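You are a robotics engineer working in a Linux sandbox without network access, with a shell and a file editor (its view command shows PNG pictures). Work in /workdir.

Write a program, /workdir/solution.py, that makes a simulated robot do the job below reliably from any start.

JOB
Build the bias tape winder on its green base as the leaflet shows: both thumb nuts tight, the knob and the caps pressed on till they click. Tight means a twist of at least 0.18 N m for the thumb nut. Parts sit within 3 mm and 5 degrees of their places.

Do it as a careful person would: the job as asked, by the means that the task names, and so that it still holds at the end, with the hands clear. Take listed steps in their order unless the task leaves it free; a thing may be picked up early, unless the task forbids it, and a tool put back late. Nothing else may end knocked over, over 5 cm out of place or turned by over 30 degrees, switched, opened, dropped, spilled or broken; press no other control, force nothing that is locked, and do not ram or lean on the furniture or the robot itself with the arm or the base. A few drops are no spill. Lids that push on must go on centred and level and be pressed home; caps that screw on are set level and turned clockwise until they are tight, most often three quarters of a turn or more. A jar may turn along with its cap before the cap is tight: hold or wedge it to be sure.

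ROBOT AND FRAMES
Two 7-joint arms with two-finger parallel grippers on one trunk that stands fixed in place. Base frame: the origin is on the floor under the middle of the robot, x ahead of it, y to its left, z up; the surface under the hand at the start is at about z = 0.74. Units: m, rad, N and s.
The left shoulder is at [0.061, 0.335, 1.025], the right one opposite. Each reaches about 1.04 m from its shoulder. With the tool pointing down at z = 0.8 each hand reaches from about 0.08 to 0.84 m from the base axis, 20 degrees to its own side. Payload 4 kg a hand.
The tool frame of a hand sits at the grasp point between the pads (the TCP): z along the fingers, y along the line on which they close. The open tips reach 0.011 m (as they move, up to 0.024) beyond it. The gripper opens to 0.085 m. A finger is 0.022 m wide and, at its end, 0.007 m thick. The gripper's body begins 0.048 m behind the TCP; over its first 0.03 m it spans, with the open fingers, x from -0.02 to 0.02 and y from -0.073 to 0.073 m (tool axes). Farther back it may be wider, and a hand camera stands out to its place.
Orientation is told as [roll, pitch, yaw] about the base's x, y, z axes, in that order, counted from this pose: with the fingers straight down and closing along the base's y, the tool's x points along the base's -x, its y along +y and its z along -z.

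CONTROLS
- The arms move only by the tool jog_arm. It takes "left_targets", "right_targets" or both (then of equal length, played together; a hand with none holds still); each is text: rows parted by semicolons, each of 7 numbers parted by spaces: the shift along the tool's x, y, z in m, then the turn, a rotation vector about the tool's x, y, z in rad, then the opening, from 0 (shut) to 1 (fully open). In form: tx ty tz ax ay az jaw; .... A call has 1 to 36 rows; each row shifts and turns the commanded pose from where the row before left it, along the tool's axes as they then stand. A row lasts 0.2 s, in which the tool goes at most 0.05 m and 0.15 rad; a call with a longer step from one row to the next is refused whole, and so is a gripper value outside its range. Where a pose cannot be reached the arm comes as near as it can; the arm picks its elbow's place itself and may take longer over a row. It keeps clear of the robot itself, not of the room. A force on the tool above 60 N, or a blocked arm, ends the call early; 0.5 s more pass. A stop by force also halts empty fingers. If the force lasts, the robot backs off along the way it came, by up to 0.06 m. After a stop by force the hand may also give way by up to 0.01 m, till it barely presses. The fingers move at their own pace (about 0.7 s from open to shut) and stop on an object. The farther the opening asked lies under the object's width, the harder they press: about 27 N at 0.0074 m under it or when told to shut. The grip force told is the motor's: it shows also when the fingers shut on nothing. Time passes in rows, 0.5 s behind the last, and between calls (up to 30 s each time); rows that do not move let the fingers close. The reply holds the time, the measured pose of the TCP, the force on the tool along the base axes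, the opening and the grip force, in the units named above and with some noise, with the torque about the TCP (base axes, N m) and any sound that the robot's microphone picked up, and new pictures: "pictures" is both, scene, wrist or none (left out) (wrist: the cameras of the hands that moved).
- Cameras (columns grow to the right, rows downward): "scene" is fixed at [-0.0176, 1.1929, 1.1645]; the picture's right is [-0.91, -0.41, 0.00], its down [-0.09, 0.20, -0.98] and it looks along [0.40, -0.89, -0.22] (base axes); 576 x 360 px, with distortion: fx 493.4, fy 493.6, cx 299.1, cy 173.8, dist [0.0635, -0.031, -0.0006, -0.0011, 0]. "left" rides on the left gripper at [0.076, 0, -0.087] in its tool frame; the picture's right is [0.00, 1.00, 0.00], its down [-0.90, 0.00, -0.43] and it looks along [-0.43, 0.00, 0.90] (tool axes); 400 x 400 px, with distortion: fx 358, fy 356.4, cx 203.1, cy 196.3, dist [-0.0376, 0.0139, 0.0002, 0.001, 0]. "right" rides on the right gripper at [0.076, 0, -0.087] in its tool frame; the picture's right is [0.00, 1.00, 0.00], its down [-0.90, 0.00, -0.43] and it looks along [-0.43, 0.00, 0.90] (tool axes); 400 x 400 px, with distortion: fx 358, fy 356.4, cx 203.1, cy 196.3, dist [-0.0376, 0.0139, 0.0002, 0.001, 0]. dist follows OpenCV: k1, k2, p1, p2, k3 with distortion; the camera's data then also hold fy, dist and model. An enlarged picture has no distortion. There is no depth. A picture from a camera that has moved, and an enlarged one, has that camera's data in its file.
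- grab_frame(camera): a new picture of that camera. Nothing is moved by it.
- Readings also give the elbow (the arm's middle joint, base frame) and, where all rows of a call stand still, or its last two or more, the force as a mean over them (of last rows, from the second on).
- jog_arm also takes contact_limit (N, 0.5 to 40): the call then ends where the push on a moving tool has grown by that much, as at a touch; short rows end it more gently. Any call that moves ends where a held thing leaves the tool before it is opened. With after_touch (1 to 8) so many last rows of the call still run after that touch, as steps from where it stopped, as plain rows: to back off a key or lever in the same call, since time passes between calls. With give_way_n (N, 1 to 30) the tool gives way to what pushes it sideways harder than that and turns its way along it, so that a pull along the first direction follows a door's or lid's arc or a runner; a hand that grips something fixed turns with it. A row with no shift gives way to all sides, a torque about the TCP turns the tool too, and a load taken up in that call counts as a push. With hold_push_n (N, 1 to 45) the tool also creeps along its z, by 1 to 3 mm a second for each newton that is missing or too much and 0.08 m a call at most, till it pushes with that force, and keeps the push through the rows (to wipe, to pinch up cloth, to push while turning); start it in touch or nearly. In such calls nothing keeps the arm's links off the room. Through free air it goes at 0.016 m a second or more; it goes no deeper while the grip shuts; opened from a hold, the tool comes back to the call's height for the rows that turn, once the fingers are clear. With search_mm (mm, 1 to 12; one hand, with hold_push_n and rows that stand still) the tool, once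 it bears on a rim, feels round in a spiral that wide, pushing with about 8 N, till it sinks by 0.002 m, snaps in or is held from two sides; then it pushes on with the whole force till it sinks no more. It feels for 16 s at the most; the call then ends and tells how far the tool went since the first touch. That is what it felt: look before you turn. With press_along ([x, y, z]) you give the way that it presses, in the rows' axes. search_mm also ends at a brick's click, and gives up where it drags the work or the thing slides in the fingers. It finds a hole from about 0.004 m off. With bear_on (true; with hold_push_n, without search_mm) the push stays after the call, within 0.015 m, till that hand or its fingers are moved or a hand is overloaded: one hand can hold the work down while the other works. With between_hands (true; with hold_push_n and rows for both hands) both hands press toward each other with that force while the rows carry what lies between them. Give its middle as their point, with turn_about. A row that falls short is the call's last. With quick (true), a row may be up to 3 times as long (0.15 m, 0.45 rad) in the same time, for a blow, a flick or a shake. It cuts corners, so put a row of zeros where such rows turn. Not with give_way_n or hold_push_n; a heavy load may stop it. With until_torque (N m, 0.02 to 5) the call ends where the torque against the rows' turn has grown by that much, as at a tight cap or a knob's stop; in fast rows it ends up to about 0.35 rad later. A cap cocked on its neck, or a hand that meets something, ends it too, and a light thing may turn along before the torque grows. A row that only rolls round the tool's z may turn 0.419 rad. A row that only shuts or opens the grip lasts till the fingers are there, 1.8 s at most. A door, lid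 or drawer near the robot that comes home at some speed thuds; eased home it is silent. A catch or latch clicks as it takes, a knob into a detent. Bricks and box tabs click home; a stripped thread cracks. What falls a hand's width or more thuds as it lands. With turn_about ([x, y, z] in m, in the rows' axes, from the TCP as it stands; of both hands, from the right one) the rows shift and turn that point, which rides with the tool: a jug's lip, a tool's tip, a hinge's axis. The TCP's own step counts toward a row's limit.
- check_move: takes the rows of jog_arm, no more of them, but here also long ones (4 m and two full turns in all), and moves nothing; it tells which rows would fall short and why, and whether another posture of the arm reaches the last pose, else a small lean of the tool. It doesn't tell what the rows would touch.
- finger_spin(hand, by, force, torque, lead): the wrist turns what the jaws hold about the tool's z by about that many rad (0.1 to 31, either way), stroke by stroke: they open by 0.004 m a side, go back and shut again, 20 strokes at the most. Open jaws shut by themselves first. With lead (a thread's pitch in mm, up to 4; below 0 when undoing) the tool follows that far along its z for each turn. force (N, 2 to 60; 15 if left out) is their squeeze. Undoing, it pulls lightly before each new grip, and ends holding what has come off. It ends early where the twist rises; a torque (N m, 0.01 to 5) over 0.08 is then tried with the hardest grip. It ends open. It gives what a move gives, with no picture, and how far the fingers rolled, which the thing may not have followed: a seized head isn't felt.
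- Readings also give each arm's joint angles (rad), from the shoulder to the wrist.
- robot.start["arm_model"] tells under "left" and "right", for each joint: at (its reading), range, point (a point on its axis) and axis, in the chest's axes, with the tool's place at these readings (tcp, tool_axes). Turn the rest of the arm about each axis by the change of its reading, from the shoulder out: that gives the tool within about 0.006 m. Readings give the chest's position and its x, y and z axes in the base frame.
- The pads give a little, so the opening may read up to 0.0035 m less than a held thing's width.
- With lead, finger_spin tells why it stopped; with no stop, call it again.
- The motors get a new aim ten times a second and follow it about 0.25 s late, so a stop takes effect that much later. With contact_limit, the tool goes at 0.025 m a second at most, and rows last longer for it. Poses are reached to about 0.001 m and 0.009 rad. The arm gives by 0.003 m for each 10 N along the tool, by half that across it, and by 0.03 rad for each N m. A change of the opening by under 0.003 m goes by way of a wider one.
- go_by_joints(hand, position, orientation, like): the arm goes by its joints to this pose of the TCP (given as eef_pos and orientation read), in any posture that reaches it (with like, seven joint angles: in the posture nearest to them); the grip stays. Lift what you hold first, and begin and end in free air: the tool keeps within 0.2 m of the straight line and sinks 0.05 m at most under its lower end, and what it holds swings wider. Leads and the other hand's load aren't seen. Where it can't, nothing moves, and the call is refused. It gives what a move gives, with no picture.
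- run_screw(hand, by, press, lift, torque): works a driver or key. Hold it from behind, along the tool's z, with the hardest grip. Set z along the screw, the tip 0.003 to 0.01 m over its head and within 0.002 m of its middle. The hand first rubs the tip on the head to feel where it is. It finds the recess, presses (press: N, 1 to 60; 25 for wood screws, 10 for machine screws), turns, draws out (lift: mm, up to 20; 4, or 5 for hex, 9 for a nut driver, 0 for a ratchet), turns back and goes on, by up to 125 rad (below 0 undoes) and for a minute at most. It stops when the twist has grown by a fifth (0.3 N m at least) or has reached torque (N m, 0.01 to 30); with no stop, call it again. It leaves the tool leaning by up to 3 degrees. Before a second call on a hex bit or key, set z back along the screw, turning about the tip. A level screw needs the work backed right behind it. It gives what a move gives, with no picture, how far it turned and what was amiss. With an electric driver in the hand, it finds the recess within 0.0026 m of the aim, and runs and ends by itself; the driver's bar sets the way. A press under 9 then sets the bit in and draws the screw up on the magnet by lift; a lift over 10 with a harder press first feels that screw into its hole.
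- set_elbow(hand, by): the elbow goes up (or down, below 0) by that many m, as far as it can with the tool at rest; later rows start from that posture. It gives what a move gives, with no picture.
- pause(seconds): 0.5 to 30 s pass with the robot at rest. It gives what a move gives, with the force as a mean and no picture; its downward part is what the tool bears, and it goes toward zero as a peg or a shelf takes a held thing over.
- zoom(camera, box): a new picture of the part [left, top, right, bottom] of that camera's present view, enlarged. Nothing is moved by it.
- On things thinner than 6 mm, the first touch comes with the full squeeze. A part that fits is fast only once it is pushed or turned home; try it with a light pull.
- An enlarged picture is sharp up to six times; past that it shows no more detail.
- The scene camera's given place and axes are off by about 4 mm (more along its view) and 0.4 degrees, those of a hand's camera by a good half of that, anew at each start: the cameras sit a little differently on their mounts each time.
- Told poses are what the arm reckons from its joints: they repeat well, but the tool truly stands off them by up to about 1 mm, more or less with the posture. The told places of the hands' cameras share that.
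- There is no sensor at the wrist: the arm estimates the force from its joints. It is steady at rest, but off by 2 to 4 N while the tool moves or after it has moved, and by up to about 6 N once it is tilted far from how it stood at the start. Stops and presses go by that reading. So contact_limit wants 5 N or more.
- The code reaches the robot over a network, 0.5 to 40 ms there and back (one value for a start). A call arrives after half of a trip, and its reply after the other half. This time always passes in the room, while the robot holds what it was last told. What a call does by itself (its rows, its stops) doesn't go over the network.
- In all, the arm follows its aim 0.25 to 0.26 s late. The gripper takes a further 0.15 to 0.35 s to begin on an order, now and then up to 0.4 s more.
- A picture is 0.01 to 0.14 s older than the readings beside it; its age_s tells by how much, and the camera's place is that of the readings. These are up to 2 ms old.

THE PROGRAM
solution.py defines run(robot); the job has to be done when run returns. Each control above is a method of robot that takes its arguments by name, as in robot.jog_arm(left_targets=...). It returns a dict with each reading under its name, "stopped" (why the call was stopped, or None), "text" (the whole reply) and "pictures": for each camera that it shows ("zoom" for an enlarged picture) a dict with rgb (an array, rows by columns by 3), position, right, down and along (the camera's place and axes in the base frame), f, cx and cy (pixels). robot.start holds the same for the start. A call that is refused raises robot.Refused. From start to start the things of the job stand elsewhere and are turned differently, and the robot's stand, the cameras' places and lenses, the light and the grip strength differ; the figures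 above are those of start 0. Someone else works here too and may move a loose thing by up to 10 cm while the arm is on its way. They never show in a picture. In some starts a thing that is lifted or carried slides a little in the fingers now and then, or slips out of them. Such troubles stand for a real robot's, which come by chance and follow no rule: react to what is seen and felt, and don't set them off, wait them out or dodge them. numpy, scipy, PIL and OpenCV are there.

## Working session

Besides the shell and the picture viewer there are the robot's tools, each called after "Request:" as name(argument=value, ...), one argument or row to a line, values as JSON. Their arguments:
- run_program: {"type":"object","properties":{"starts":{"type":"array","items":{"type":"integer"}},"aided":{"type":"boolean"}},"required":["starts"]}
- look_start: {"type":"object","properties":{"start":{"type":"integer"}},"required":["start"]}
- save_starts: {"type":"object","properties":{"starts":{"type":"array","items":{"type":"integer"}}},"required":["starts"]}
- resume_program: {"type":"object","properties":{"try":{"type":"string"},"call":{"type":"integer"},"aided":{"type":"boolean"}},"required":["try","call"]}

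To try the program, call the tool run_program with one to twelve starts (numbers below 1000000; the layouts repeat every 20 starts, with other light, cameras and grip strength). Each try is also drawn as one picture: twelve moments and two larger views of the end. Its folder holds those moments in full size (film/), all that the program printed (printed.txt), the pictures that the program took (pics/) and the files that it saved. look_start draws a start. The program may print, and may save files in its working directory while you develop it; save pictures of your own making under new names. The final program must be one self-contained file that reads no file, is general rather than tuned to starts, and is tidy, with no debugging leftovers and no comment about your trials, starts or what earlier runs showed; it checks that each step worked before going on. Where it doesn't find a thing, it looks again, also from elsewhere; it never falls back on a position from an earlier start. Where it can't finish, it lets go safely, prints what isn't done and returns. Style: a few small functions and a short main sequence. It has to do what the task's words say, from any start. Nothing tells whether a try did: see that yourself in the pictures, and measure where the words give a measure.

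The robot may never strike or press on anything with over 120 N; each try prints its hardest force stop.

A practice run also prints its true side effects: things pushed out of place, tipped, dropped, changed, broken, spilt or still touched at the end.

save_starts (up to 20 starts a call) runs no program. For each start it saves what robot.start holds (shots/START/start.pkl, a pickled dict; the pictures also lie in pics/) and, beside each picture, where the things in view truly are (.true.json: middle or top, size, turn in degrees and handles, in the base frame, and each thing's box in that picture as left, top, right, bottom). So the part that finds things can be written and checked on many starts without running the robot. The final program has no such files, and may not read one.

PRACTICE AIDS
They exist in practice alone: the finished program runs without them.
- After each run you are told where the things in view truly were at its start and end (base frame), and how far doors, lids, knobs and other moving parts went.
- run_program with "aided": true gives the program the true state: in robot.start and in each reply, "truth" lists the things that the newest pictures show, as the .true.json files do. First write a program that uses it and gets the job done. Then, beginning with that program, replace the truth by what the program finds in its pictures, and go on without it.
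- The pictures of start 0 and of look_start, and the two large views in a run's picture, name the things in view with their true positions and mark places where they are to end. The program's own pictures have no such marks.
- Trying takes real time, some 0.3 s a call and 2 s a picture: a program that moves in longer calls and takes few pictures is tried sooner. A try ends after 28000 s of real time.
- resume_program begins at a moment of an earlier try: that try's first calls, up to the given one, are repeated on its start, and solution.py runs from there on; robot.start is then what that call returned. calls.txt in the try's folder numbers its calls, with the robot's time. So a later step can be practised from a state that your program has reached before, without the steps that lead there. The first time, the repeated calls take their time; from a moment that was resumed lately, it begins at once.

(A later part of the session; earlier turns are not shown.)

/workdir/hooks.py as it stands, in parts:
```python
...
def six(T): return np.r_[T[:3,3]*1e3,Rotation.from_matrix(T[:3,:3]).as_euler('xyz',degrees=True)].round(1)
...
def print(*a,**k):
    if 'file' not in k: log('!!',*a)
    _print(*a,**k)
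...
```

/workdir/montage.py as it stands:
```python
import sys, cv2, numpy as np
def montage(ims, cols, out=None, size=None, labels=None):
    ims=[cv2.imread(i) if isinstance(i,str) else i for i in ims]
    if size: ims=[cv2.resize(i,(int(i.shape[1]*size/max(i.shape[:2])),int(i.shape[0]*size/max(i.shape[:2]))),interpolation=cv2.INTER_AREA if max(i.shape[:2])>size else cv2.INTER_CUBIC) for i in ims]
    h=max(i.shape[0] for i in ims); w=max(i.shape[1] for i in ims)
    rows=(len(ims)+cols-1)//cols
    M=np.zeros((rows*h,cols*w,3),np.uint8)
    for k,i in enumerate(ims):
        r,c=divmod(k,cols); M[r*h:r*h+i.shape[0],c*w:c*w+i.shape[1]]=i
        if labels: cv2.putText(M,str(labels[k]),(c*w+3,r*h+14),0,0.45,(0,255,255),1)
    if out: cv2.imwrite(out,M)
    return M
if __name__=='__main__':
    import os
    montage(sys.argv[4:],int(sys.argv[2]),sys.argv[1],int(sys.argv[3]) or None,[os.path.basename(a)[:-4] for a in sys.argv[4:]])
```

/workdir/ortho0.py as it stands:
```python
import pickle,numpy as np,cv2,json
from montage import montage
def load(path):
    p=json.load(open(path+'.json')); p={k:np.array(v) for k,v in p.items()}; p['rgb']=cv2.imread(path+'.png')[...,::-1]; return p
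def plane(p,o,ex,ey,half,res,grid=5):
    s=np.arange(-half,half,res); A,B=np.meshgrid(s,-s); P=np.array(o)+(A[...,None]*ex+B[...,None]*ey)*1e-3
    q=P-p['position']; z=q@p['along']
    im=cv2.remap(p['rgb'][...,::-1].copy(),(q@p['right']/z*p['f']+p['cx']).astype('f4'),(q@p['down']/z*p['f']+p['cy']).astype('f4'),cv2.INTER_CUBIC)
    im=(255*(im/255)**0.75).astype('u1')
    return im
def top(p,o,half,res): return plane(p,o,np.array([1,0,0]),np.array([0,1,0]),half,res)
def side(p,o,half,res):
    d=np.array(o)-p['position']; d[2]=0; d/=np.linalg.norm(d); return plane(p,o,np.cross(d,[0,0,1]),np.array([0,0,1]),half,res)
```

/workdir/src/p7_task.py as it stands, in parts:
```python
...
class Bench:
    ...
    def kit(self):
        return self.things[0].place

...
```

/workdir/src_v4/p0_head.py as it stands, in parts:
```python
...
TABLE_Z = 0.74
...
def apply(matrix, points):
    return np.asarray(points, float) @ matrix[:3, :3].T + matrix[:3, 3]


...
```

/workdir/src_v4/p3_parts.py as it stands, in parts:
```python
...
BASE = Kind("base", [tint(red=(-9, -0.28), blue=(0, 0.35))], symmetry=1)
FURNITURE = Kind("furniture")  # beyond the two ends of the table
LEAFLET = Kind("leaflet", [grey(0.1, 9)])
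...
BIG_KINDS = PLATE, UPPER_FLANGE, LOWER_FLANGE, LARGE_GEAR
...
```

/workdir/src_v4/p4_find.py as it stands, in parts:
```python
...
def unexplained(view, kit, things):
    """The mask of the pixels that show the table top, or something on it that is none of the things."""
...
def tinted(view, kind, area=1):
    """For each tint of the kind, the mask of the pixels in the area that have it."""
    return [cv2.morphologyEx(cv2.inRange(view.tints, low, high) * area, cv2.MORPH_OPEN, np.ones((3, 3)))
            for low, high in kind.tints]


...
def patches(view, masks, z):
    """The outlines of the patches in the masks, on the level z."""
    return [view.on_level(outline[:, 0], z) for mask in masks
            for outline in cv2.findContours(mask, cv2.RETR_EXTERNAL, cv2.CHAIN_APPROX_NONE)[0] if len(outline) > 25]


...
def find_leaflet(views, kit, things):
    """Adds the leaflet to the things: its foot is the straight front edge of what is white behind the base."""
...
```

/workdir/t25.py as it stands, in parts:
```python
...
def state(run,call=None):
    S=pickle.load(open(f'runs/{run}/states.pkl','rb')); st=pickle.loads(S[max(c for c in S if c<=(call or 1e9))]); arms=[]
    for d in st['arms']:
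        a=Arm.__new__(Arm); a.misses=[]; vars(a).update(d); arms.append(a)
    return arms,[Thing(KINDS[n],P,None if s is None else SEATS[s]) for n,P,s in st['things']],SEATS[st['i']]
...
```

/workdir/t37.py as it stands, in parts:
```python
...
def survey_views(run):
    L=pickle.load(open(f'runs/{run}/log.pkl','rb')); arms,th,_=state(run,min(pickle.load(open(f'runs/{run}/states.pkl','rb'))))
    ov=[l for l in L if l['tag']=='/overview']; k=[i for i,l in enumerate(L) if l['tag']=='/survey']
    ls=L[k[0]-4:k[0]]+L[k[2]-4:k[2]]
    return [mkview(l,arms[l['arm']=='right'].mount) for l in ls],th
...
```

```bash
cd /workdir && cat src/p2*.py; cat hooks.py; cat build.sh ed.py t36.py t37.py t25.py stats.py
```

```text
# ---------------------------------------------------------------- pictures

class View:
    """An enlarged picture, the pose of its camera, and the (shape, pose) of what may block it."""

    def __init__(self, picture, told, mount, screens=()):
        self.told, self.camera, self.screens = told, told @ mount, list(screens)
        self.f, self.centre = picture["f"], np.array([picture["cx"], picture["cy"]])
        self.rgb = picture["rgb"]
        self.tones, self.grains = np.log(self.rgb.astype(np.float32) + 20), {}

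    def pixels(self, points):
        local = apply(inv(self.camera), points)
        return local[..., :2] / np.maximum(local[..., 2:], 0.01) * self.f + self.centre

    def on_level(self, pixels, z):
        """Where the rays through the pixels meet the level plane at z."""
        flat = (pixels - self.centre) / self.f
        rays = flat @ self.camera[:3, :2].T + self.camera[:3, 2]
        return self.camera[:3, 3] + rays * (z - self.camera[2, 3]) / np.minimum(rays[..., 2:], -0.01)

    def pixel_size(self, point):
        return apply(inv(self.camera), point)[2] / self.f

    @staticmethod
    def sample(image, pixels):
        return cv2.remap(image, pixels.astype(np.float32), None, cv2.INTER_LINEAR, borderMode=cv2.BORDER_REPLICATE)

    def sees(self, points):
        pixels = self.pixels(points)
        seen = np.all((pixels > 2) & (pixels < np.array(self.rgb.shape[1::-1]) - 3), axis=1)
        for shape, place in self.screens:
            back = inv(place)
            seen[seen] = ~shape.hides(apply(back, points[seen]), apply(back, self.camera[:3, 3]))
        return seen

    def edges(self, shape, place):
        """The shape's edge points in view, with the directions along and across each edge."""
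        eye = self.camera[:3, 3]
        points, along = shape.edges(apply(inv(place), eye))
        points, along = apply(place, points), along @ place[:3, :3].T
        seen = self.sees(points)
        return points[seen], along[seen], unit(np.cross(along, points - eye))[seen]

    @cached_property
    def tints(self):
        """Brightness, redness and blueness of each pixel, counted from the commonest warm tint: the table's."""
        tints = cv2.transform(cv2.GaussianBlur(self.tones, (0, 0), 1), np.array([[1 / 3] * 3, [1, -1, 0], [0, -1, 1]]))
        some = tints[::14, ::14].reshape(-1, 3)
        warmth = some[:, 1] - some[:, 2]
        warm = some[warmth >= np.median(warmth)]
        alike = np.exp(-(((warm[:, None] - warm) / (0.3, 0.04, 0.07)) ** 2).sum(2))
        return tints - np.average(warm, axis=0, weights=alike[alike.sum(1).argmax()]).astype(np.float32)

    def grain(self, blur):
        """The edge in each pixel, as a vector at twice its angle, in units of the picture's noise."""
        blur = round(max(blur, 0.8), 1)
        if blur not in self.grains:
            tones = cv2.GaussianBlur(self.tones, (0, 0), blur)
            dx, dy = cv2.Scharr(tones, -1, 1, 0), cv2.Scharr(tones, -1, 0, 1)
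            parts = [cv2.transform(part, np.ones((1, 3))) for part in (dx * dx - dy * dy, 2 * dx * dy)]
            self.grains[blur] = cv2.merge(parts) / (np.median(cv2.magnitude(*parts)[::3, ::3]) + 1e-6)
        return self.grains[blur]

    def normals(self, points, along):
        """The directions that the grain has on edges that run along these lines."""
        way = unit(self.pixels(points + along * 0.1 * MM) - self.pixels(points))
        return np.c_[way[:, 1] ** 2 - way[:, 0] ** 2, -2 * way[:, 0] * way[:, 1]][:, None]

    def edge_offsets(self, points, along, across, span):
        """How far across from each point the picture has an edge, and how clear it is (0 to 1)."""
        pixel = self.pixel_size(points.mean(0))
        span = max(span, 1.2 * pixel)
        offsets = np.linspace(-2.5, 2.5, 31) * span
        grain = self.sample(self.grain(span / pixel / 4), self.pixels(points[:, None] + across[:, None] * offsets[:, None]))
        slope = np.sqrt(np.maximum(3 * (grain * self.normals(points, along)).sum(2) - 2 * norm(grain, axis=2), 0))
        left, mid, right = slope[:, :-2], slope[:, 1:-1], slope[:, 2:]
        clear = mid ** 2 / (mid ** 2 + 3 * mid + 30) * ((mid >= left) & (mid > right))
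        best = np.arange(len(points)), np.argmax(clear * np.exp(-0.5 * (offsets[1:-1] / span) ** 2), axis=1)
        near = np.exp(-0.5 * ((offsets - offsets[1:-1][best[1], None]) / max(1.5 * pixel, span / 3)) ** 2) * slope ** 4
        return near @ offsets / (near.sum(1) + 1e-9), clear[best]

    def evidence(self, shape, place, shifts=np.zeros((1, 3)), tolerance=0.25 * MM):
        """How well the shape's edges show (0 to 1) for each shift of its pose, and how many edge points are in view."""
        points, along, _ = self.edges(shape, place)
        count = len(points)
        if count < 12:
            return np.zeros(len(shifts)), count
        points, along = points[::count // 250 + 1], along[::count // 250 + 1]
        middle = points.mean(0)
        pixels = self.pixels(points)[:, None] + self.pixels(middle + shifts) - self.pixels(middle)
        grain = self.sample(self.grain(tolerance / self.pixel_size(middle)), pixels)
        size = cv2.magnitude(*cv2.split(grain))
        return (np.maximum(2 * (grain * self.normals(points, along)).sum(2) - size, 0) / (size + 20)).mean(0), count

    def agreement(self, shape, place):
        return self.evidence(shape, place)[0][0]

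    def support(self, shape, place, *options):
        """How many edge points show, beyond what shows by chance."""
        shares, count = self.evidence(shape, place, *options)
        return (shares - 0.25) * count


def level_shifts(reach, pitch):
    steps = np.arange(-int(reach / pitch), int(reach / pitch) + 1) * pitch
    return np.array([(x, y, 0) for x, y in product(steps, steps) if np.hypot(x, y) <= reach])


def search(view, shape, guesses, reach, pitch=0.7 * MM):
    """The pose that agrees best with the view, among the guesses shifted level by up to reach."""
    shifts = level_shifts(reach, pitch)
    scores = np.array([view.evidence(shape, guess, shifts, pitch * 0.6)[0] for guess in guesses])
    guess, shift = np.unravel_index(scores.argmax(), scores.shape)
    return nudged(guesses[guess], shifts[shift])


def triangulate(views, shape, guesses, reach):
    """The guess that the views support best, shifted to where their lines of sight to it meet."""
    shifts = level_shifts(reach, 1.2 * MM)
    scores = np.array([[view.support(shape, guess, shifts, 0.7 * MM) for view in views] for guess in guesses])
    best = scores.max(2).sum(1).argmax()
    eyes = np.array([view.camera[:3, 3] for view in views]) - apply(guesses[best], shape.middle)
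    across = [np.eye(3) - np.outer(ray, ray) for ray in unit(shifts[scores[best].argmax(1)] - eyes)]
    return nudged(guesses[best], np.linalg.solve(sum(across), sum(map(np.dot, across, eyes))))


def robust_step(rows, offsets, weights, span, drift, leeway):
    """The least-squares step that meets the offsets, ignoring outliers and staying within leeway."""
    step = np.zeros(len(leeway))
    for scale in (1.0, 0.6, 0.4, 0.4):
        trust = weights / (1 + ((offsets - rows @ step) / (span * scale)) ** 2) ** 2 / (0.5 * MM) ** 2
        step = np.linalg.solve((rows.T * trust) @ rows + np.diag(leeway ** -2.0),
                               (rows.T * trust) @ offsets - drift / leeway ** 2)
    return step


# Leeways: how far a pose may be shifted along, and turned about, each axis.
ON_LEVEL = np.array([0.01, 0.01, 1e-5, 1e-5, 1e-5, 0.2])
ON_ANY_LEVEL = np.array([0.01, 0.01, 0.01, 1e-5, 1e-5, 0.2])
ANYHOW = np.array([0.01, 0.01, 0.01, 0.2, 0.2, 0.2])
IN_HAND = np.array([0.001, 0.0005, 0.004, 0.002, 0.1, 0.1])
ON_PIN = np.array([0.0005, 0.0005, 0.003, 0.01, 0.01, 0.2])
FROM_AFAR = (2.5, 2, 1.5, 1, 0.7, 0.4, 0.25)  # how far off an edge is looked for, round by round (mm)


def fit(views, shape, guess, leeway=ON_LEVEL, spans=(1.5, 0.8, 0.4, 0.25), frame=np.eye(4)):
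    """The pose at which the shape's edges lie on those of the views, within a leeway along the frame's axes."""
    place, axes = guess, frame[:3, :3]
    for span in np.array(spans) * MM:
        found = []
        for view in views:
            points, along, across = view.edges(shape, place)
            if len(points):
                rows = np.c_[across @ axes, np.cross(points - place[:3, 3], across) @ axes]
                found.append((rows, *view.edge_offsets(points, along, across, span)))
        if found:
            drift = np.r_[(place - guess)[:3, 3] @ axes, turn_of(place @ inv(guess)) @ axes]
            step = robust_step(*map(np.concatenate, zip(*found)), span, drift, leeway)
            place = nudged(place, axes @ step[:3], axes @ step[3:])
    return place


def fit_mount(views, shape, place, spans=(12, 2, 1.5, 1, 0.7, 0.5, 0.4, 0.3)):
    """How the camera truly sits on its mount, and the pose of a shape seen from several sides."""
    mount = np.eye(4)
    leeway = np.r_[ON_LEVEL, [0.002] * 3, [0.004] * 3]
    for span in np.array(spans) * MM:
        found = []
        for view in views:
            view.camera = view.told @ mount
            points, along, across = view.edges(shape, place)
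            axes, eye = view.told[:3, :3], view.camera[:3, 3]
            rows = np.c_[across, np.cross(points - place[:3, 3], across),
                         -across @ axes, -np.cross(points - eye, across) @ axes]
            if span > 5 * MM:
                shift = (search(view, shape, [place], span, 1.2 * MM) - place)[:3, 3]
                found.append((rows, across @ shift, np.full(len(rows), 0.01)))
            elif len(rows):
                found.append((rows, *view.edge_offsets(points, along, across, span)))
        drift = np.r_[np.zeros(6), mount[:3, 3], turn_of(mount)]
        step = robust_step(*map(np.concatenate, zip(*found)), span, drift, leeway)
        place, mount = nudged(place, step[:3], step[3:6]), nudged(mount, step[6:9], step[9:])
    return mount, place



# ---- development hooks
import pickle, time, traceback, os
np.set_printoptions(precision=2,suppress=True,linewidth=170)
LOG=[]; TAG=['']; TR=open('trace.txt','w'); CALLS=[0]; CLOCK=[0]; TRUTH=[None]; T0=time.time()
def six(T): return np.r_[T[:3,3]*1e3,Rotation.from_matrix(T[:3,:3]).as_euler('xyz',degrees=True)].round(1)
def log(*a): print('%4d %6.1f'%(CALLS[0],CLOCK[0]),*[('%.2f'%x if isinstance(x,(float,np.floating)) else x) for x in a],file=TR,flush=True)
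class Spy:
    def __init__(s,r): s.r=r; s.start=r.start; s.Refused=r.Refused
    def __getattr__(s,n):
        f=getattr(s.r,n)
        def g(**k):
            CALLS[0]+=1
            try: o=f(**k)
            except s.Refused as e: log('  REFUSED',n,e); raise
            CLOCK[0]=o.get('clock',CLOCK[0])
            if 'truth' in o: TRUTH[0]=o['truth']
            ex=[l for l in o['text'].split('\n') if not l.startswith(('left_','right_','clock','chest','left joints','right joints','stops so','truth'))]
            if n not in('zoom','grab_frame','check_move') and (ex or o['stopped'] or (n=='go_by_joints' and CALLS[0]>3)):
                h=k.get('hand') or ('left' if 'left_targets' in k else 'right')
                log('  >',n,{a:b for a,b in k.items() if not a.endswith('targets') and a not in('like','position','orientation')},'z %.1f'%(o[h+'_eef_pos'][2]*1e3),'F',o[h+'_force'],'T',o[h+'_torque'],'gap',o[h+'_finger_gap']*1e3,o[h+'_finger_force'],' | '.join(ex).replace('the force on the tool changed by as much as was asked','CONTACT').replace("; the commanded pose now lies on the row's line, as far along as the tool got",'')[:400])
            return o
        return g
_print=print
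def print(*a,**k):
    if 'file' not in k: log('!!',*a)
    _print(*a,**k)
_look=Arm.look
def look_(self,*a,**k):
    v=_look(self,*a,**k)
    LOG.append(dict(tag=TAG[0]+'/'+traceback.extract_stack()[-2].name,arm=self.name,pose=self.pose,gap=self.gap,mount=self.mount,told=v.told,f=v.f,c=v.centre,rgb=v.rgb,clock=CLOCK[0],call=CALLS[0],kit=self.kit,held=self.held,truth=TRUTH[0],fits=[],things=[(t.kind.name,t.place) for t in BENCH[0].things]))
    v.index=len(LOG)-1
    return v
Arm.look=look_
def truth_near(l,n,c):
    T=[t for t in (l['truth'] or []) if (n in t['name'])]
    return min(T,key=lambda t:norm(c-t['centre'])) if T else None
_fit=fit
def fit(views,shape,guess,*a,**k):
    P=_fit(views,shape,guess,*a,**k); v=views[0]
    if traceback.extract_stack()[-2].name not in('spot','locate'):
        n=[n for n,s in SHAPES.items() if s is shape][0]; ag=v.agreement(shape,P); l=LOG[v.index]; l['fits'].append((n,guess,P))
        c=apply(P,shape.middle); t=truth_near(l,n,c)
        if l['held'] is not None: guess=l['pose']@l['held']
        log('  fit',v.index,l['tag'].split('/')[1],l['arm'][0],'agr %.2f'%ag,'d',np.r_[(P-guess)[:3,3]@l['pose'][:3,:3]*1e3,np.degrees(turn_of(P@inv(guess))@l['pose'][:3,:3])].round(1),*(('err',((c-t['centre'])@l['pose'][:3,:3]*1e3).round(1),'tilt',t['tilt']) if t else ()))
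    return P
_locate=locate
def locate(views,part):
    P=_locate(views,part); sh=part.kind.shape; c=apply(P,sh.middle); t=truth_near(LOG[-1],part.kind.name,c)
    for v in views: LOG[v.index]['fits'].append((part.kind.name,part.place,P))
    log('  locate',views[0].index,part.kind.name,'from',(part.middle*1e3).round(),'at',(c*1e3).round(),'tilt %.0f'%np.degrees(tilt_of(P)),'agr',np.array([v.agreement(sh,P) for v in views]),*(('err',((c-t['centre'])*1e3).round(1),'tilt',t['tilt']) if t else ()))
    return P
KINDS={k.name:k for k in (BASE,LEAFLET,FURNITURE)+BIG_KINDS+SMALL_KINDS}; ALLSEATS=list(SEATS); BENCH=[None]
def save_state(b,i):
    st=dict(i=i,calls=CALLS[0],things=[(t.kind.name,t.place,ALLSEATS.index(t.seat) if t.seat else None) for t in b.things],arms=[{k:v for k,v in vars(a).items() if k not in('robot','reply','lens')}|dict(lens={k:v for k,v in a.lens.items() if k!='rgb'}) for a in b.arms])
    STATES[CALLS[0]]=pickle.dumps(st)
STATES={}; RESUME=None; UNTIL=99
_Bench=Bench
def Bench(robot):
    if not RESUME: BENCH[0]=_Bench(robot); return BENCH[0]
    st=pickle.loads(pickle.load(open(f'/workdir/runs/{RESUME[0]}/states.pkl','rb'))[RESUME[1]]); b=_Bench.__new__(_Bench); b.arms=[]
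    for d in st['arms']:
        a=Arm.__new__(Arm); a.misses=[]; vars(a).update(d); a.robot=robot; b.arms.append(a)
    b.things=[Thing(KINDS[n],P,None if s is None else ALLSEATS[s]) for n,P,s in st['things']]; CALLS[0]=st['calls']; BENCH[0]=b
    return b
_goal_of=goal_of
def goal_of(b,seat):
    if traceback.extract_stack()[-2].name=='mount': save_state(b,ALLSEATS.index(seat)); log('  state')
    return _goal_of(b,seat)
_mount=mount
def mount(b,seat):
    i=ALLSEATS.index(seat)
    if i>=UNTIL: raise Trouble('until')
    TAG[0]=f'{i} {seat.kind.name}'; log('=====',i,seat.kind.name,'real %.0f'%(time.time()-T0))
    p=_mount(b,seat); log('mounted',seat.kind.name,six(inv(b.kit)@p.place)); return p
_sink=Arm.sink
def sink_(s,z,f): _sink(s,z,f); log('  sunk short',(s.pose[2,3]-z)*1e3,'F',s.reply[s.name+'_force'],'gap',s.gap*1e3,s.reply[s.name+'_finger_force'])
Arm.sink=sink_
_attempt=attempt
def attempt(b,p,seat):
    log('  plan' if seat else '  DETOUR',p.arm.name,p.cost,'leans',np.array([tilt_of(p.part.place@p.grip),tilt_of(p.goal@p.grip)]),'drop %.0f'%(p.drop*1e3),'at',six(p.part.place),'to',six(p.goal)); _attempt(b,p,seat)
_identify=identify
def identify(v,k,t): _identify(v,k,t); log('found',len(t)-3,[six(a.kit)[[0,1,5]] for a in BENCH[0].arms])
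_run=run; AFTER=lambda b:None
def run(robot):
    robot=Spy(robot)
    try:
        if RESUME:
            b=Bench(robot)
            for seat in ALLSEATS[sum(bool(t.seat) for t in b.things):UNTIL]:
                part=mount(b,seat)
                if seat.kind is NUT: tighten(b,part)
                if seat.kind in (KNOB,CAP): press_home(b,part)
        else: _run(robot)
        AFTER(BENCH[0])
    except Exception: log(traceback.format_exc()); _print(traceback.format_exc()[-500:])
    finally: pickle.dump(LOG,open('log.pkl','wb')); pickle.dump(STATES,open('states.pkl','wb'))
_drag=drag_free
def drag_free(b,p): log('  DRAG',p.kind.name,six(inv(b.kit)@p.place)); _drag(b,p)
cat src/p*.py hooks.py exp.py > solution.py && python -c "
import ast;ast.parse(open('/workdir/solution.py').read())"
def sub(f,a,b):
    f='/workdir/src/'+[n for n in __import__('os').listdir('/workdir/src') if n.startswith('p%s'%f)][0] if isinstance(f,int) else f
    s=open(f).read(); assert s.count(a)==1,(f,a,s.count(a)); open(f,'w').write(s.replace(a,b))
def between(f,a,b,new):
    g='/workdir/src/'+[n for n in __import__('os').listdir('/workdir/src') if n.startswith('p%s'%f)][0] if isinstance(f,int) else f
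    s=open(g).read(); i=s.index(a); j=s.index(b,i) if b else len(s); open(g,'w').write(s[:i]+new+s[j:])
from dev import *
for r in sorted(glob.glob('runs/02[78]_start*'),key=lambda r:int(r.split('start')[1])%20):
    s=int(r.split('start')[1]); st=pickle.load(open(r+'/states.pkl','rb')); st=pickle.loads(st[min(st)])
    lf=[P for n,P,_ in st['things'] if n=='leaflet']; t=[t for t in truth(s) if 'leaflet' in t['name']]
    print(s,[six(P)[[0,1,5]].round() for P in lf],[(x['centre'],x['size'],x['yaw']) for x in t])
from t25 import *
def survey_views(run):
    L=pickle.load(open(f'runs/{run}/log.pkl','rb')); arms,th,_=state(run,min(pickle.load(open(f'runs/{run}/states.pkl','rb'))))
    ov=[l for l in L if l['tag']=='/overview']; k=[i for i,l in enumerate(L) if l['tag']=='/survey']
    ls=L[k[0]-4:k[0]]+L[k[2]-4:k[2]]
    return [mkview(l,arms[l['arm']=='right'].mount) for l in ls],th
if __name__=='__main__':
    V,th=survey_views(sys.argv[1]); th=[t for t in th if t.kind in (BASE,FURNITURE)+BIG_KINDS]; ims=[]
    for v in V:
        m=tinted(v,LEAFLET,unexplained(v,th[0].place,th))[0]; im=v.rgb[...,::-1].copy()
        cv2.drawContours(im,cv2.findContours(m,cv2.RETR_EXTERNAL,1)[0],-1,(255,0,255),1); ims.append(im)
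    cv2.imwrite('v/a.png',np.vstack([np.hstack(ims[:4]),np.hstack(ims[4:])]))
# replan from the last saved state of runs
from dev import *
KINDS={k.name:k for k in (BASE,LEAFLET,FURNITURE)+BIG_KINDS+SMALL_KINDS}
def state(run,call=None):
    S=pickle.load(open(f'runs/{run}/states.pkl','rb')); st=pickle.loads(S[max(c for c in S if c<=(call or 1e9))]); arms=[]
    for d in st['arms']:
        a=Arm.__new__(Arm); a.misses=[]; vars(a).update(d); arms.append(a)
    return arms,[Thing(KINDS[n],P,None if s is None else SEATS[s]) for n,P,s in st['things']],SEATS[st['i']]
if __name__=='__main__':
  for run in sys.argv[1:]:
    run,*c=run.split(':'); arms,th,seat=state(run,*map(int,c))
    for part in [t for t in th if t.kind is seat.kind and not t.seat]:
        if part.kind.reversible and part.place[2,2]<0: m=pose(*part.kind.shape.middle); part.place=part.place@m@pose(roll=np.pi)@inv(m)
        t0=time.time(); p=plan_to_seat(arms,th,part,seat,pose(*np.r_[seat.at or (-24,0),seat.foot]*MM)); w='direct'
        if not p:
            p=plan_detour(arms,th,part); w='detour' if p else 'NONE'
        print(run,part.kind.name,six(inv(th[0].place)@part.place),w,'%.0fs'%(time.time()-t0),*((p.arm.name,round(p.cost,1),np.array([tilt_of(part.place@p.grip),tilt_of(p.goal@p.grip)]),round(p.width*1e3),round(p.drop*1e3),six(p.goal)) if p else ()),flush=True)
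import glob,re,collections,sys
st=collections.defaultdict(list)
for r in sorted(glob.glob(f'runs/{sys.argv[1]}_start*')):
    t=open(r+'/trace.txt').read()
    print(r[5:],dict(collections.Counter(re.findall(r'heard: (\w+)',t))),'spin',t.count('torque asked'),'/',t.count('> finger_spin'),re.findall(r'about [\d.]+ N m',t),'DETOUR',t.count('DETOUR'),'DRAG',t.count('DRAG'))
    for sec in t.split('=====')[1:]:
        st[sec.split('real')[0].strip()].append((sec.count('check_hold'),[float(x) for x in re.findall(r'sunk short (\S+)',sec)]))
for k,v in st.items(): print(k,''.join(str(min(a,9)) for a,b in v),[round(max(b,default=0)) for a,b in v])
```

```bash
cd /workdir && cat dev.py && python t36.py; ls shots | head -30; ls runs | tail -30
```

```text
import glob,pickle,json,time,sys
for _f in sorted(glob.glob('/workdir/src/p*.py')): exec(compile(open(_f).read(),_f,'exec'))
from montage import montage
from ortho0 import load
np.set_printoptions(precision=2,suppress=True,linewidth=170)
def overlay(v,items,k=2,col=(0,255,0),gamma=0.8,flip=True):
    im=cv2.resize((255*(v.rgb[...,::-1]/255)**gamma).astype('u1'),None,fx=k,fy=k,interpolation=cv2.INTER_CUBIC)
    for sh,T in items:
        for u in (v.pixels(v.edges(sh,T)[0])+0.5)*k-0.5:
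            if k>=2: cv2.circle(im,tuple(int(round(a*8)) for a in u),7,col,-1,cv2.LINE_AA,3)
            else: im[int(round(u[1])),int(round(u[0]))]=col
    return im[::-1,::-1].copy() if flip else im
def six(T): return np.r_[T[:3,3]*1e3,Rotation.from_matrix(T[:3,:3]).as_euler('xyz',degrees=True)]
def mkview(l,mount=None,fing=True):
    t=l['told']; pic=dict(right=t[:3,0],down=t[:3,1],along=t[:3,2],position=t[:3,3],f=l['f'],cx=l['c'][0],cy=l['c'][1],rgb=l['rgb'])
    return View(pic,t,l['mount'] if mount is None else mount,[(Shape(*[block(*b) for b in finger_boxes(l["gap"])]),l['pose'])] if fing else [])
def getlog(n): return pickle.load(open(glob.glob('/workdir/runs/%03d_*/log.pkl'%n)[0],'rb'))
def alllines(sh,eye):
    lines = sh.rims + [line for loft in sh.lofts for line in loft.flanks(eye)]
    return list(map(np.concatenate, zip(*lines)))
def shapefit(build,par,groups,spans=(1,0.7,0.5,0.4,0.3,0.25,0.2,0.2),sig=0.7):
    """groups: [views, guess, leeway]"""
    names=list(par); x0=np.array([par[k] for k in names],float)+0.0013; x=x0.copy(); T=[g[1] for g in groups]; n=len(x); G=len(groups)
    for span in np.array(spans)*MM:
        sh=build(**dict(zip(names,x))); shs=[build(**dict(zip(names,x+1e-4*e))) for e in np.eye(n)]; F=[]
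        for gi,(views,_,_) in enumerate(groups):
            for v in views:
                eye=apply(inv(T[gi]),v.camera[:3,3]); p,a=alllines(sh,eye); P=apply(T[gi],p); A=a@T[gi][:3,:3].T
                m=~sh.hides(p,eye)&~sh.holds(p)&v.sees(P)
                if not m.any(): continue
                ac=unit(np.cross(A,P-v.camera[:3,3]))[m]; rows=np.zeros((m.sum(),n+6*G))
                for k,s2 in enumerate(shs):
                    p2=alllines(s2,eye)[0]
                    if len(p2)==len(p): rows[:,k]=np.clip((((p2-p)@T[gi][:3,:3].T)[m]*ac).sum(1)/1e-7,-3,3)
                rows[:,n+6*gi:n+6*gi+6]=np.c_[ac,np.cross(P[m]-T[gi][:3,3],ac)]
                F.append((rows,*v.edge_offsets(P[m],A[m],ac,span)))
        drift=np.concatenate([(x-x0)*MM]+[np.r_[t[:3,3]-g[1][:3,3],turn_of(t@inv(g[1]))] for t,g in zip(T,groups)])
        st=robust_step(*map(np.concatenate,zip(*F)),span,drift,np.concatenate([np.full(n,sig*MM)]+[g[2] for g in groups]))
        x=x+st[:n]/MM; T=[nudged(t,st[n+6*i:n+6*i+3],st[n+6*i+3:n+6*i+6]) for i,t in enumerate(T)]
    print({k:round(float(v),2) for k,v in zip(names,x)})
    return build(**dict(zip(names,x))),T
def truth(s):
    out=[]
    for c in ('scene','left','right'):
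        for t in json.load(open(f'/workdir/shots/{s%20}/pics/000_{c}.true.json'))['things']:
            if not any(o['name']==t['name'] and o['centre']==t['centre'] for o in out): out.append(t)
    return out
S9=[0,2,4,7,8,9,10,11,12,16,18,19]
def log9(s): return pickle.load(open(f'/workdir/runs/009_start{s}/log.pkl','rb'))
100 [array([729., -64., -91.])] []
120 [array([730., -61., -91.])] []
121 [array([ 729., -163.,  -91.])] []
101 [array([ 729., -164.,  -91.])] []
122 [array([687.,  56., -92.])] []
102 [array([757., 157., -92.])] []
103 [array([766., 149., -93.])] []
104 [array([772.,  54., -90.])] []
105 [array([ 668., -172.,  -94.])] []
125 [array([ 668., -172.,  -94.])] []
106 [array([790.,  29., -90.])] []
107 [array([730.,  58., -92.])] []
108 [array([832.,  18., -90.])] []
109 [array([734.,  16., -88.])] []
110 [array([ 784., -111.,  -88.])] []
111 [array([773.,  55., -90.])] []
112 [array([778., 149., -91.])] []
113 [array([772., -11., -89.])] []
114 [array([ 813., -111.,  -92.])] []
115 [array([730., 107., -88.])] []
116 [array([791., 142., -90.])] []
117 [array([731., -76., -87.])] []
118 [array([ 776., -200.,  -94.])] []
119 [array([737., -31., -89.])] []
0
1
10
11
12
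13
14
15
16
17
18
19
2
3
4
5
6
7
8
9
021_start3
022_start22
023_start22
024_start22
025_start22
026_start22
027_start100
027_start101
027_start102
027_start103
027_start104
027_start105
027_start106
027_start107
027_start108
027_start109
027_start110
027_start111
028_start112
028_start113
028_start114
028_start115
028_start116
028_start117
028_start118
028_start119
028_start120
028_start121
028_start122
028_start125
```

View /workdir/start0/pics/000_scene.png

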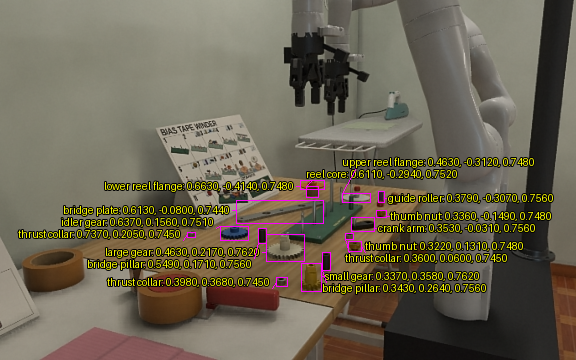

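```bash
cd /workdir && cp -r src src_v5 && cat > t38.py <<'E'
from t37 import *
for r in sorted(glob.glob('runs/02[78]_start*'),key=lambda r:int(r.split('start')[1])%20):
    V,th=survey_views(r[5:]); old=[t for t in th if t.kind is LEAFLET]; th=[t for t in th if t.kind in (BASE,FURNITURE)+BIG_KINDS]; kit=th[0].place
    W=[(np.round(np.array(cv2.minAreaRect(p[:,:2].astype('f4'))[1])*1e3),round(cv2.contourArea(p[:,:2].astype('f4'))*1e4),round((p[:,0].min()-kit[0,3])*1e3)) for v in V for p in patches(v,tinted(v,LEAFLET,unexplained(v,kit,th)),TABLE_Z) if norm(np.ptp(p,axis=0))>0.06 and p[:,0].min()>kit[0,3]+0.1]
    find_leaflet(V,kit,th)
    print(r[14:],six(inv(kit)@old[0].place)[[0,1,5]].round(),six(inv(kit)@th[-1].place)[[0,1,5]].round(),six(kit)[[0,1,5]].round(),[(int(min(a)),b,c) for a,b,c in W])
E
python t38.py
```

```text
100 [ 29. 262.  -1.] [ 29. 262.  -1.] [467. -35. -90.] [(21, 8, 263), (95, 128, 259), (68, 30, 257), (87, 91, 258)]
120 [ 26. 263.  -1.] [ 26. 263.  -1.] [467. -35. -90.] [(20, 7, 263), (97, 136, 259), (72, 37, 257), (99, 105, 258)]
121 [128. 262.  -1.] [128. 262.  -1.] [467. -35. -90.] [(88, 115, 260), (103, 83, 258), (28, 12, 285), (44, 26, 304), (74, 128, 259)]
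101 [129. 263.  -1.] [129. 263.  -1.] [467. -35. -90.] [(86, 112, 261), (100, 74, 259), (23, 10, 285), (43, 31, 310), (76, 106, 258)]
122 [  9. 119.  -2.] [  9. 119.  -2.] [569.  65. -90.] [(110, 153, 187), (86, 65, 190), (4, 3, 116), (166, 351, 179), (77, 85, 280), (44, 10, 298), (140, 201, 182)]
102 [-91. 191.  -2.] [-91. 191.  -2.] [566.  65. -90.] [(114, 163, 190), (72, 47, 229), (12, 10, 194), (159, 243, 183), (50, 20, 271), (93, 90, 269), (82, 52, 191), (93, 55, 194)]
103 [-85. 249.  -3.] [-85. 249.  -3.] [517.  65. -90.] [(97, 75, 250), (18, 6, 270), (98, 127, 238), (84, 48, 249), (64, 22, 252)]
104 [ 11. 255.   0.] [ 11. 255.   0.] [517.  65. -90.] [(37, 22, 253), (97, 214, 253), (56, 27, 254), (96, 93, 255)]
105 [ 86. 251.  -4.] [ 86. 251.  -4.] [417. -85. -90.] [(91, 129, 249), (118, 65, 238), (30, 10, 300), (101, 72, 236), (71, 46, 255)]
125 [ 86. 251.  -4.] [ 86. 251.  -4.] [417. -85. -90.] [(84, 121, 249), (121, 63, 239), (46, 14, 237), (20, 5, 257), (88, 40, 258), (67, 24, 260), (40, 10, 288)]
106 [-14. 272.   0.] [-14. 272.   0.] [517.  15. -90.] [(59, 33, 270), (83, 93, 270), (26, 12, 271), (6, 2, 341), (60, 49, 271)]
107 [ 57. 262.  -2.] [ 57. 262.  -2.] [468. 115. -90.] [(86, 110, 259), (78, 39, 255), (23, 7, 256), (83, 42, 264), (37, 23, 265)]
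108 [ -4. 265.   0.] [ -4. 265.   0.] [567.  15. -90.] [(49, 31, 263), (106, 135, 262), (47, 23, 262), (99, 104, 263)]
109 [ -1. 267.   2.] [ -1. 267.   2.] [467.  15. -90.] [(46, 27, 259), (93, 106, 261), (39, 17, 270), (86, 72, 263)]
110 [ 26. 267.   2.] [ 26. 267.   2.] [517. -85. -90.] [(94, 117, 260), (76, 26, 270), (77, 80, 262)]
111 [  9. 256.   0.] [  9. 256.   0.] [517.  64. -90.] [(39, 23, 254), (97, 216, 254), (51, 26, 254), (24, 7, 257), (78, 27, 262), (74, 23, 262), (30, 14, 256)]
112 [-84. 261.  -1.] [-84. 261.  -1.] [517.  65. -90.] [(99, 113, 261), (52, 29, 267), (98, 121, 255), (94, 184, 256)]
113 [ 25. 255.   1.] [ 25. 255.   1.] [517.  15. -90.] [(21, 8, 251), (106, 227, 252), (71, 37, 255), (98, 117, 253)]
114 [ 75. 246.  -2.] [ 75. 246.  -2.] [567. -35. -90.] [(116, 204, 245), (126, 81, 238), (25, 11, 265), (117, 202, 238)]
115 [-92. 263.   2.] [-92. 263.   2.] [467.  15. -90.] [(113, 139, 253), (41, 18, 261), (97, 107, 260), (70, 52, 262)]
116 [-27. 224.  -0.] [-27. 224.  -0.] [567. 116. -90.] [(77, 80, 222), (51, 17, 234), (130, 174, 222), (8, 3, 281), (125, 161, 223)]
117 [ 42. 264.   3.] [ 42. 264.   3.] [467. -35. -90.] [(105, 137, 253), (77, 29, 268), (78, 88, 257)]
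118 [116. 259.  -4.] [116. 259.  -4.] [516. -84. -90.] [(79, 113, 260), (121, 92, 246), (59, 45, 294), (74, 106, 245)]
119 [ -4. 270.   1.] [ -4. 270.   1.] [466. -35. -90.] [(47, 27, 265), (89, 96, 267), (43, 18, 272), (78, 74, 267)]
```

```bash
cd /workdir && grep -c "go_by_joints" runs/02[78]*/trace.txt | tr '\n' ' '; cat > t39.py <<'E'
from t25 import *
seen=set()
for r in sorted(glob.glob('runs/02[78]_start*'),key=lambda r:(int(r.split('start')[1])%20,r)):
    s=int(r.split('start')[1])
    if s%20 in seen: continue
    seen.add(s%20); arms,th,_=state(r[5:],min(pickle.load(open(r+'/states.pkl','rb'))))
    lf=[t for t in th if t.kind is LEAFLET][0]
    print(s,[(t.kind.name,*(apply(inv(lf.place),t.middle)[:2]*1e3).round().astype(int).tolist()) for t in th if t.kind not in(LEAFLET,FURNITURE) and apply(inv(lf.place),t.middle)[1]>-0.07])
E
python t39.py; for r in 028_start114 027_start101 027_start111; do awk '/===== 8/,/===== 9/' runs/$r/trace.txt | cut -c1-220 | head -22; done
```

```text
runs/027_start100/trace.txt:0 runs/027_start101/trace.txt:0 runs/027_start102/trace.txt:0 runs/027_start103/trace.txt:0 runs/027_start104/trace.txt:0 runs/027_start105/trace.txt:1 runs/027_start106/trace.txt:0 runs/027_start107/trace.txt:0 runs/027_start108/trace.txt:0 runs/027_start109/trace.txt:0 runs/027_start110/trace.txt:0 runs/027_start111/trace.txt:0 runs/028_start112/trace.txt:0 runs/028_start113/trace.txt:0 runs/028_start114/trace.txt:1 runs/028_start115/trace.txt:0 runs/028_start116/trace.txt:0 runs/028_start117/trace.txt:0 runs/028_start118/trace.txt:0 runs/028_start119/trace.txt:0 runs/028_start120/trace.txt:0 runs/028_start121/trace.txt:0 runs/028_start122/trace.txt:0 runs/028_start125/trace.txt:0 100 [('lower reel flange', 350, -62), ('thrust collar', -270, 3)]
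101 []
102 [('bridge plate', 37, -48), ('upper reel flange', 349, -21), ('idler gear', -291, 62)]
103 [('upper reel flange', 350, -50), ('thrust collar', -270, -39)]
104 [('bridge plate', 258, -56)]
105 [('bridge plate', -133, -68), ('small gear', -389, -67)]
106 [('bridge pillar', -261, -34)]
107 [('bridge plate', -2, -68)]
108 [('idler gear', -287, 1), ('reel core', 374, -17)]
109 [('guide roller', 262, -39), ('thrust collar', -391, -9)]
110 []
111 [('bridge plate', -22, -68), ('idler gear', -322, -17)]
112 [('upper reel flange', 350, -67), ('guide roller', 156, -62)]
113 [('thrust collar', -278, -45)]
114 []
115 [('cap', 385, -70)]
116 [('upper reel flange', 244, -67), ('idler gear', -281, 36), ('thrust collar', -233, -44), ('thrust collar', -348, -48)]
117 [('idler gear', -338, -33), ('reel core', 263, -64), ('bridge pillar', -468, 2), ('bridge pillar', -160, -65), ('cap', 94, -59)]
118 []
119 [('thrust collar', -258, -8)]
 197  429.2 ===== 8 bridge plate real 889
 197  429.2   state
 197  429.2   plan right 0.35 leans [0. 0.] drop 0 at [ 687.3 -120.9  740.    -0.     0.   -92.3] to [ 0.  0. 33.  0.  0.  0.]
 203  443.2   fit 47 inspect r agr 0.87 d [-0.6 -0.   0.   0.  -0.  -0.1]
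 207  451.5   fit 48 check_hold r agr 0.70 d [ 0.1 -0.2  1.3  0.   0.5 -0.1]
 209  457.8   sunk short 0.18 F [-1.1, -0.6, -2.5] gap 38.10 28.80
 210  457.8   fit 49 check_hold r agr 0.64 d [-0.2 -0.   0.1  0.  -0.   0. ]
 212  462.8   > jog_arm {'contact_limit': 9} z 822.5 F [-2.6, 0.3, -2.0] T [0.08, -0.38, 0.04] gap 38.10 29.00 stopped in row 11 (right hand): CONTACT
 213  464.3   > jog_arm {'contact_limit': 9} z 822.5 F [-0.5, 0.1, -2.6] T [0.02, -0.16, -0.06] gap 38.10 29.00 stopped in row 5 (right hand): CONTACT
 213  464.3   sunk short 12.71 F [-0.5, 0.1, -2.6] gap 38.10 29.00
 216  466.9   fit 50 inspect r agr 0.67 d [ 0.1  0.3  0.2 -0.   0.1 -0.5]
 216  466.9 !! the bridge plate does not show in its place; looking for it
 230  488.8   locate 51 bridge plate from [568. -35. 801.] at [568. -35. 803.] tilt 4 agr [0.76 0.75 0.72]
 230  488.8   state
 230  488.8   plan left 0.33 leans [0.08 0.  ] drop 0 at [568.3 -35.2 799.3  -1.5   4.1 -90.7] to [ 0.  0. 33.  0.  0.  0.]
 236  511.9   fit 54 inspect l agr 0.77 d [ 0.4 -0.4 -0.   0.   0.   0.2]
 239  518.4   > jog_arm {} z 899.1 F [0.2, 0.2, -1.0] T [0.1, -0.05, 0.21] gap 27.80 0.10 stopped in row 5 (left hand): the held thing left the tool; the commanded pose is now the measured one
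 239  518.4 !! a part has slipped out of the left hand; looking for it
 254  542.7   locate 55 bridge plate from [569. -35. 778.] at [565. -35. 804.] tilt 10 agr [0.72 0.68 0.79]
 254  542.7   state
 254  542.7   plan right 0.11 leans [0.17 0.  ] drop 0 at [565.7 -34.9 800.1   8.7  -3.8 -90.7] to [ 0.  0. 33.  0.  0.  0.]
 258  556.3   fit 58 inspect r agr 0.75 d [-0.1 -0.2  0.  -0.  -0.  -0.1]
 190  415.5 ===== 8 bridge plate real 773
 190  415.5   state
 190  415.5   plan left 0.25 leans [0. 0.] drop 0 at [605.4 -58.7 740.   -0.    0.  -90. ] to [ 0.  0. 33.  0.  0.  0.]
 194  421.3   fit 43 inspect l agr 0.82 d [-0.5  0.  -0.  -0.  -0.   0. ]
 198  429.6   fit 44 check_hold l agr 0.71 d [ 0.   0.1  0.1 -0.  -0.2 -0. ]
 200  436.1   sunk short -0.11 F [1.3, -0.4, -0.6] gap 38.00 44.10
 201  436.1   fit 45 check_hold l agr 0.75 d [-0.1  0.1  0.  -0.   0.2  0.1]
 203  441.6   > jog_arm {'contact_limit': 9} z 820.4 F [-1.2, -0.9, 0.2] T [0.11, -0.35, 0.09] gap 38.00 43.30 stopped in row 13 (left hand): CONTACT
 204  443.0   > jog_arm {'contact_limit': 9} z 820.4 F [-0.7, -0.3, -2.3] T [0.03, -0.26, 0.11] gap 38.00 43.60 stopped in row 5 (left hand): CONTACT
 204  443.0   sunk short 9.84 F [-0.7, -0.3, -2.3] gap 38.00 43.60
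 207  445.6   fit 46 inspect l agr 0.70 d [ 0.1  0.2 -0.8 -0.   0.2  0. ]
 207  445.6 !! the bridge plate does not show in its place; looking for it
 223  473.5   locate 47 bridge plate from [468. -34. 796.] at [467. -35. 798.] tilt 3 agr [0.8  0.8  0.79]
 223  473.5   state
 223  473.5   plan right 0.13 leans [0.05 0.  ] drop 0 at [467.4 -35.3 794.5  -0.8  -2.8 -90. ] to [ 0.  0. 33.  0.  0.  0.]
 227  490.9   fit 50 inspect r agr 0.82 d [-0.5 -0.2  0.  -0.   0.  -0. ]
 231  498.0   fit 51 check_hold r agr 0.74 d [-0.5 -0.1  1.  -0.   0.3  0.1]
 233  504.6   sunk short 0.04 F [0.6, 0.9, -2.1] gap 38.00 43.10
 234  504.6   fit 52 check_hold r agr 0.68 d [-0.1 -0.   0.2 -0.   0.3 -0. ]
 236  510.6   sunk short 1.26 F [-1.1, -0.1, 0.0] gap 38.00 42.50
 239  513.4   fit 53 inspect r agr 0.84 d [ 0.3 -0.2 -0.6  0.  -0.  -0. ]
 239  513.4 mounted bridge plate [-0.4  0.5 33.4  0.  -0.  -0. ]
 167  379.7 ===== 8 bridge plate real 734
 167  379.7   state
 167  379.7   plan left 1.37 leans [0.2 0.2] drop 0 at [705.3  77.4 740.   -0.    0.  101.9] to [ 0.  0. 33.  0.  0.  0.]
 173  392.1   fit 39 inspect l agr 0.86 d [ 0.   0.  -0.   0.  -0.   0.1]
 177  404.7   fit 40 check_hold l agr 0.66 d [-0.2  0.2  0.5 -0.   0.3 -0. ]
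 179  411.1   sunk short -1.14 F [1.1, 0.1, -1.9] gap 37.90 24.40
 180  411.1   fit 41 check_hold l agr 0.61 d [-0.2  0.   0.1  0.  -0.1  0. ]
 182  416.4   > jog_arm {'contact_limit': 9} z 821.7 F [0.4, 0.6, -0.8] T [-0.23, 0.14, 0.2] gap 37.90 24.20 stopped in row 12 (left hand): CONTACT
 183  418.1   > jog_arm {'contact_limit': 9} z 819.0 F [0.9, 0.9, -1.7] T [-0.24, 0.12, 0.34] gap 37.90 24.60 stopped in row 6 (left hand): CONTACT
 184  419.6   > jog_arm {'contact_limit': 9} z 818.9 F [0.6, -0.4, -2.6] T [-0.04, 0.02, 0.3] gap 37.90 24.30 stopped in row 4 (left hand): CONTACT
 184  419.6   sunk short 7.47 F [0.6, -0.4, -2.6] gap 37.90 24.30
 187  422.2   fit 42 inspect l agr 0.67 d [-0.3  0.1  0.2 -0.1 -0.6 -0.2]
 187  422.2 !! the bridge plate does not show in its place; looking for it
 201  443.3   locate 43 bridge plate from [517.  65. 801.] at [517.  66. 799.] tilt 3 agr [0.77 0.78 0.83]
 201  443.3   state
 201  443.3   plan right 0.33 leans [0.05 0.  ] drop 0 at [517.1  65.7 794.6   0.8   2.8 -90.2] to [ 0.  0. 33.  0.  0.  0.]
 207  468.3   fit 46 inspect r agr 0.84 d [ 0.1 -0.2  0.   0.  -0.  -0.2]
 211  476.3   fit 47 check_hold r agr 0.68 d [ 0.2 -0.1  1.4  0.   0.1  0. ]
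 213  482.9   sunk short 1.15 F [-0.1, 1.9, -0.8] gap 37.90 23.60
 214  482.9   fit 48 check_hold r agr 0.65 d [-0.1 -0.  -0.1  0.  -0.   0. ]
 216  489.4   sunk short 1.08 F [-0.5, -0.2, 1.4] gap 37.90 24.70
 219  492.7   fit 49 inspect r agr 0.81 d [-0.1 -0.1 -0.4  0.  -0.1  0. ]
```

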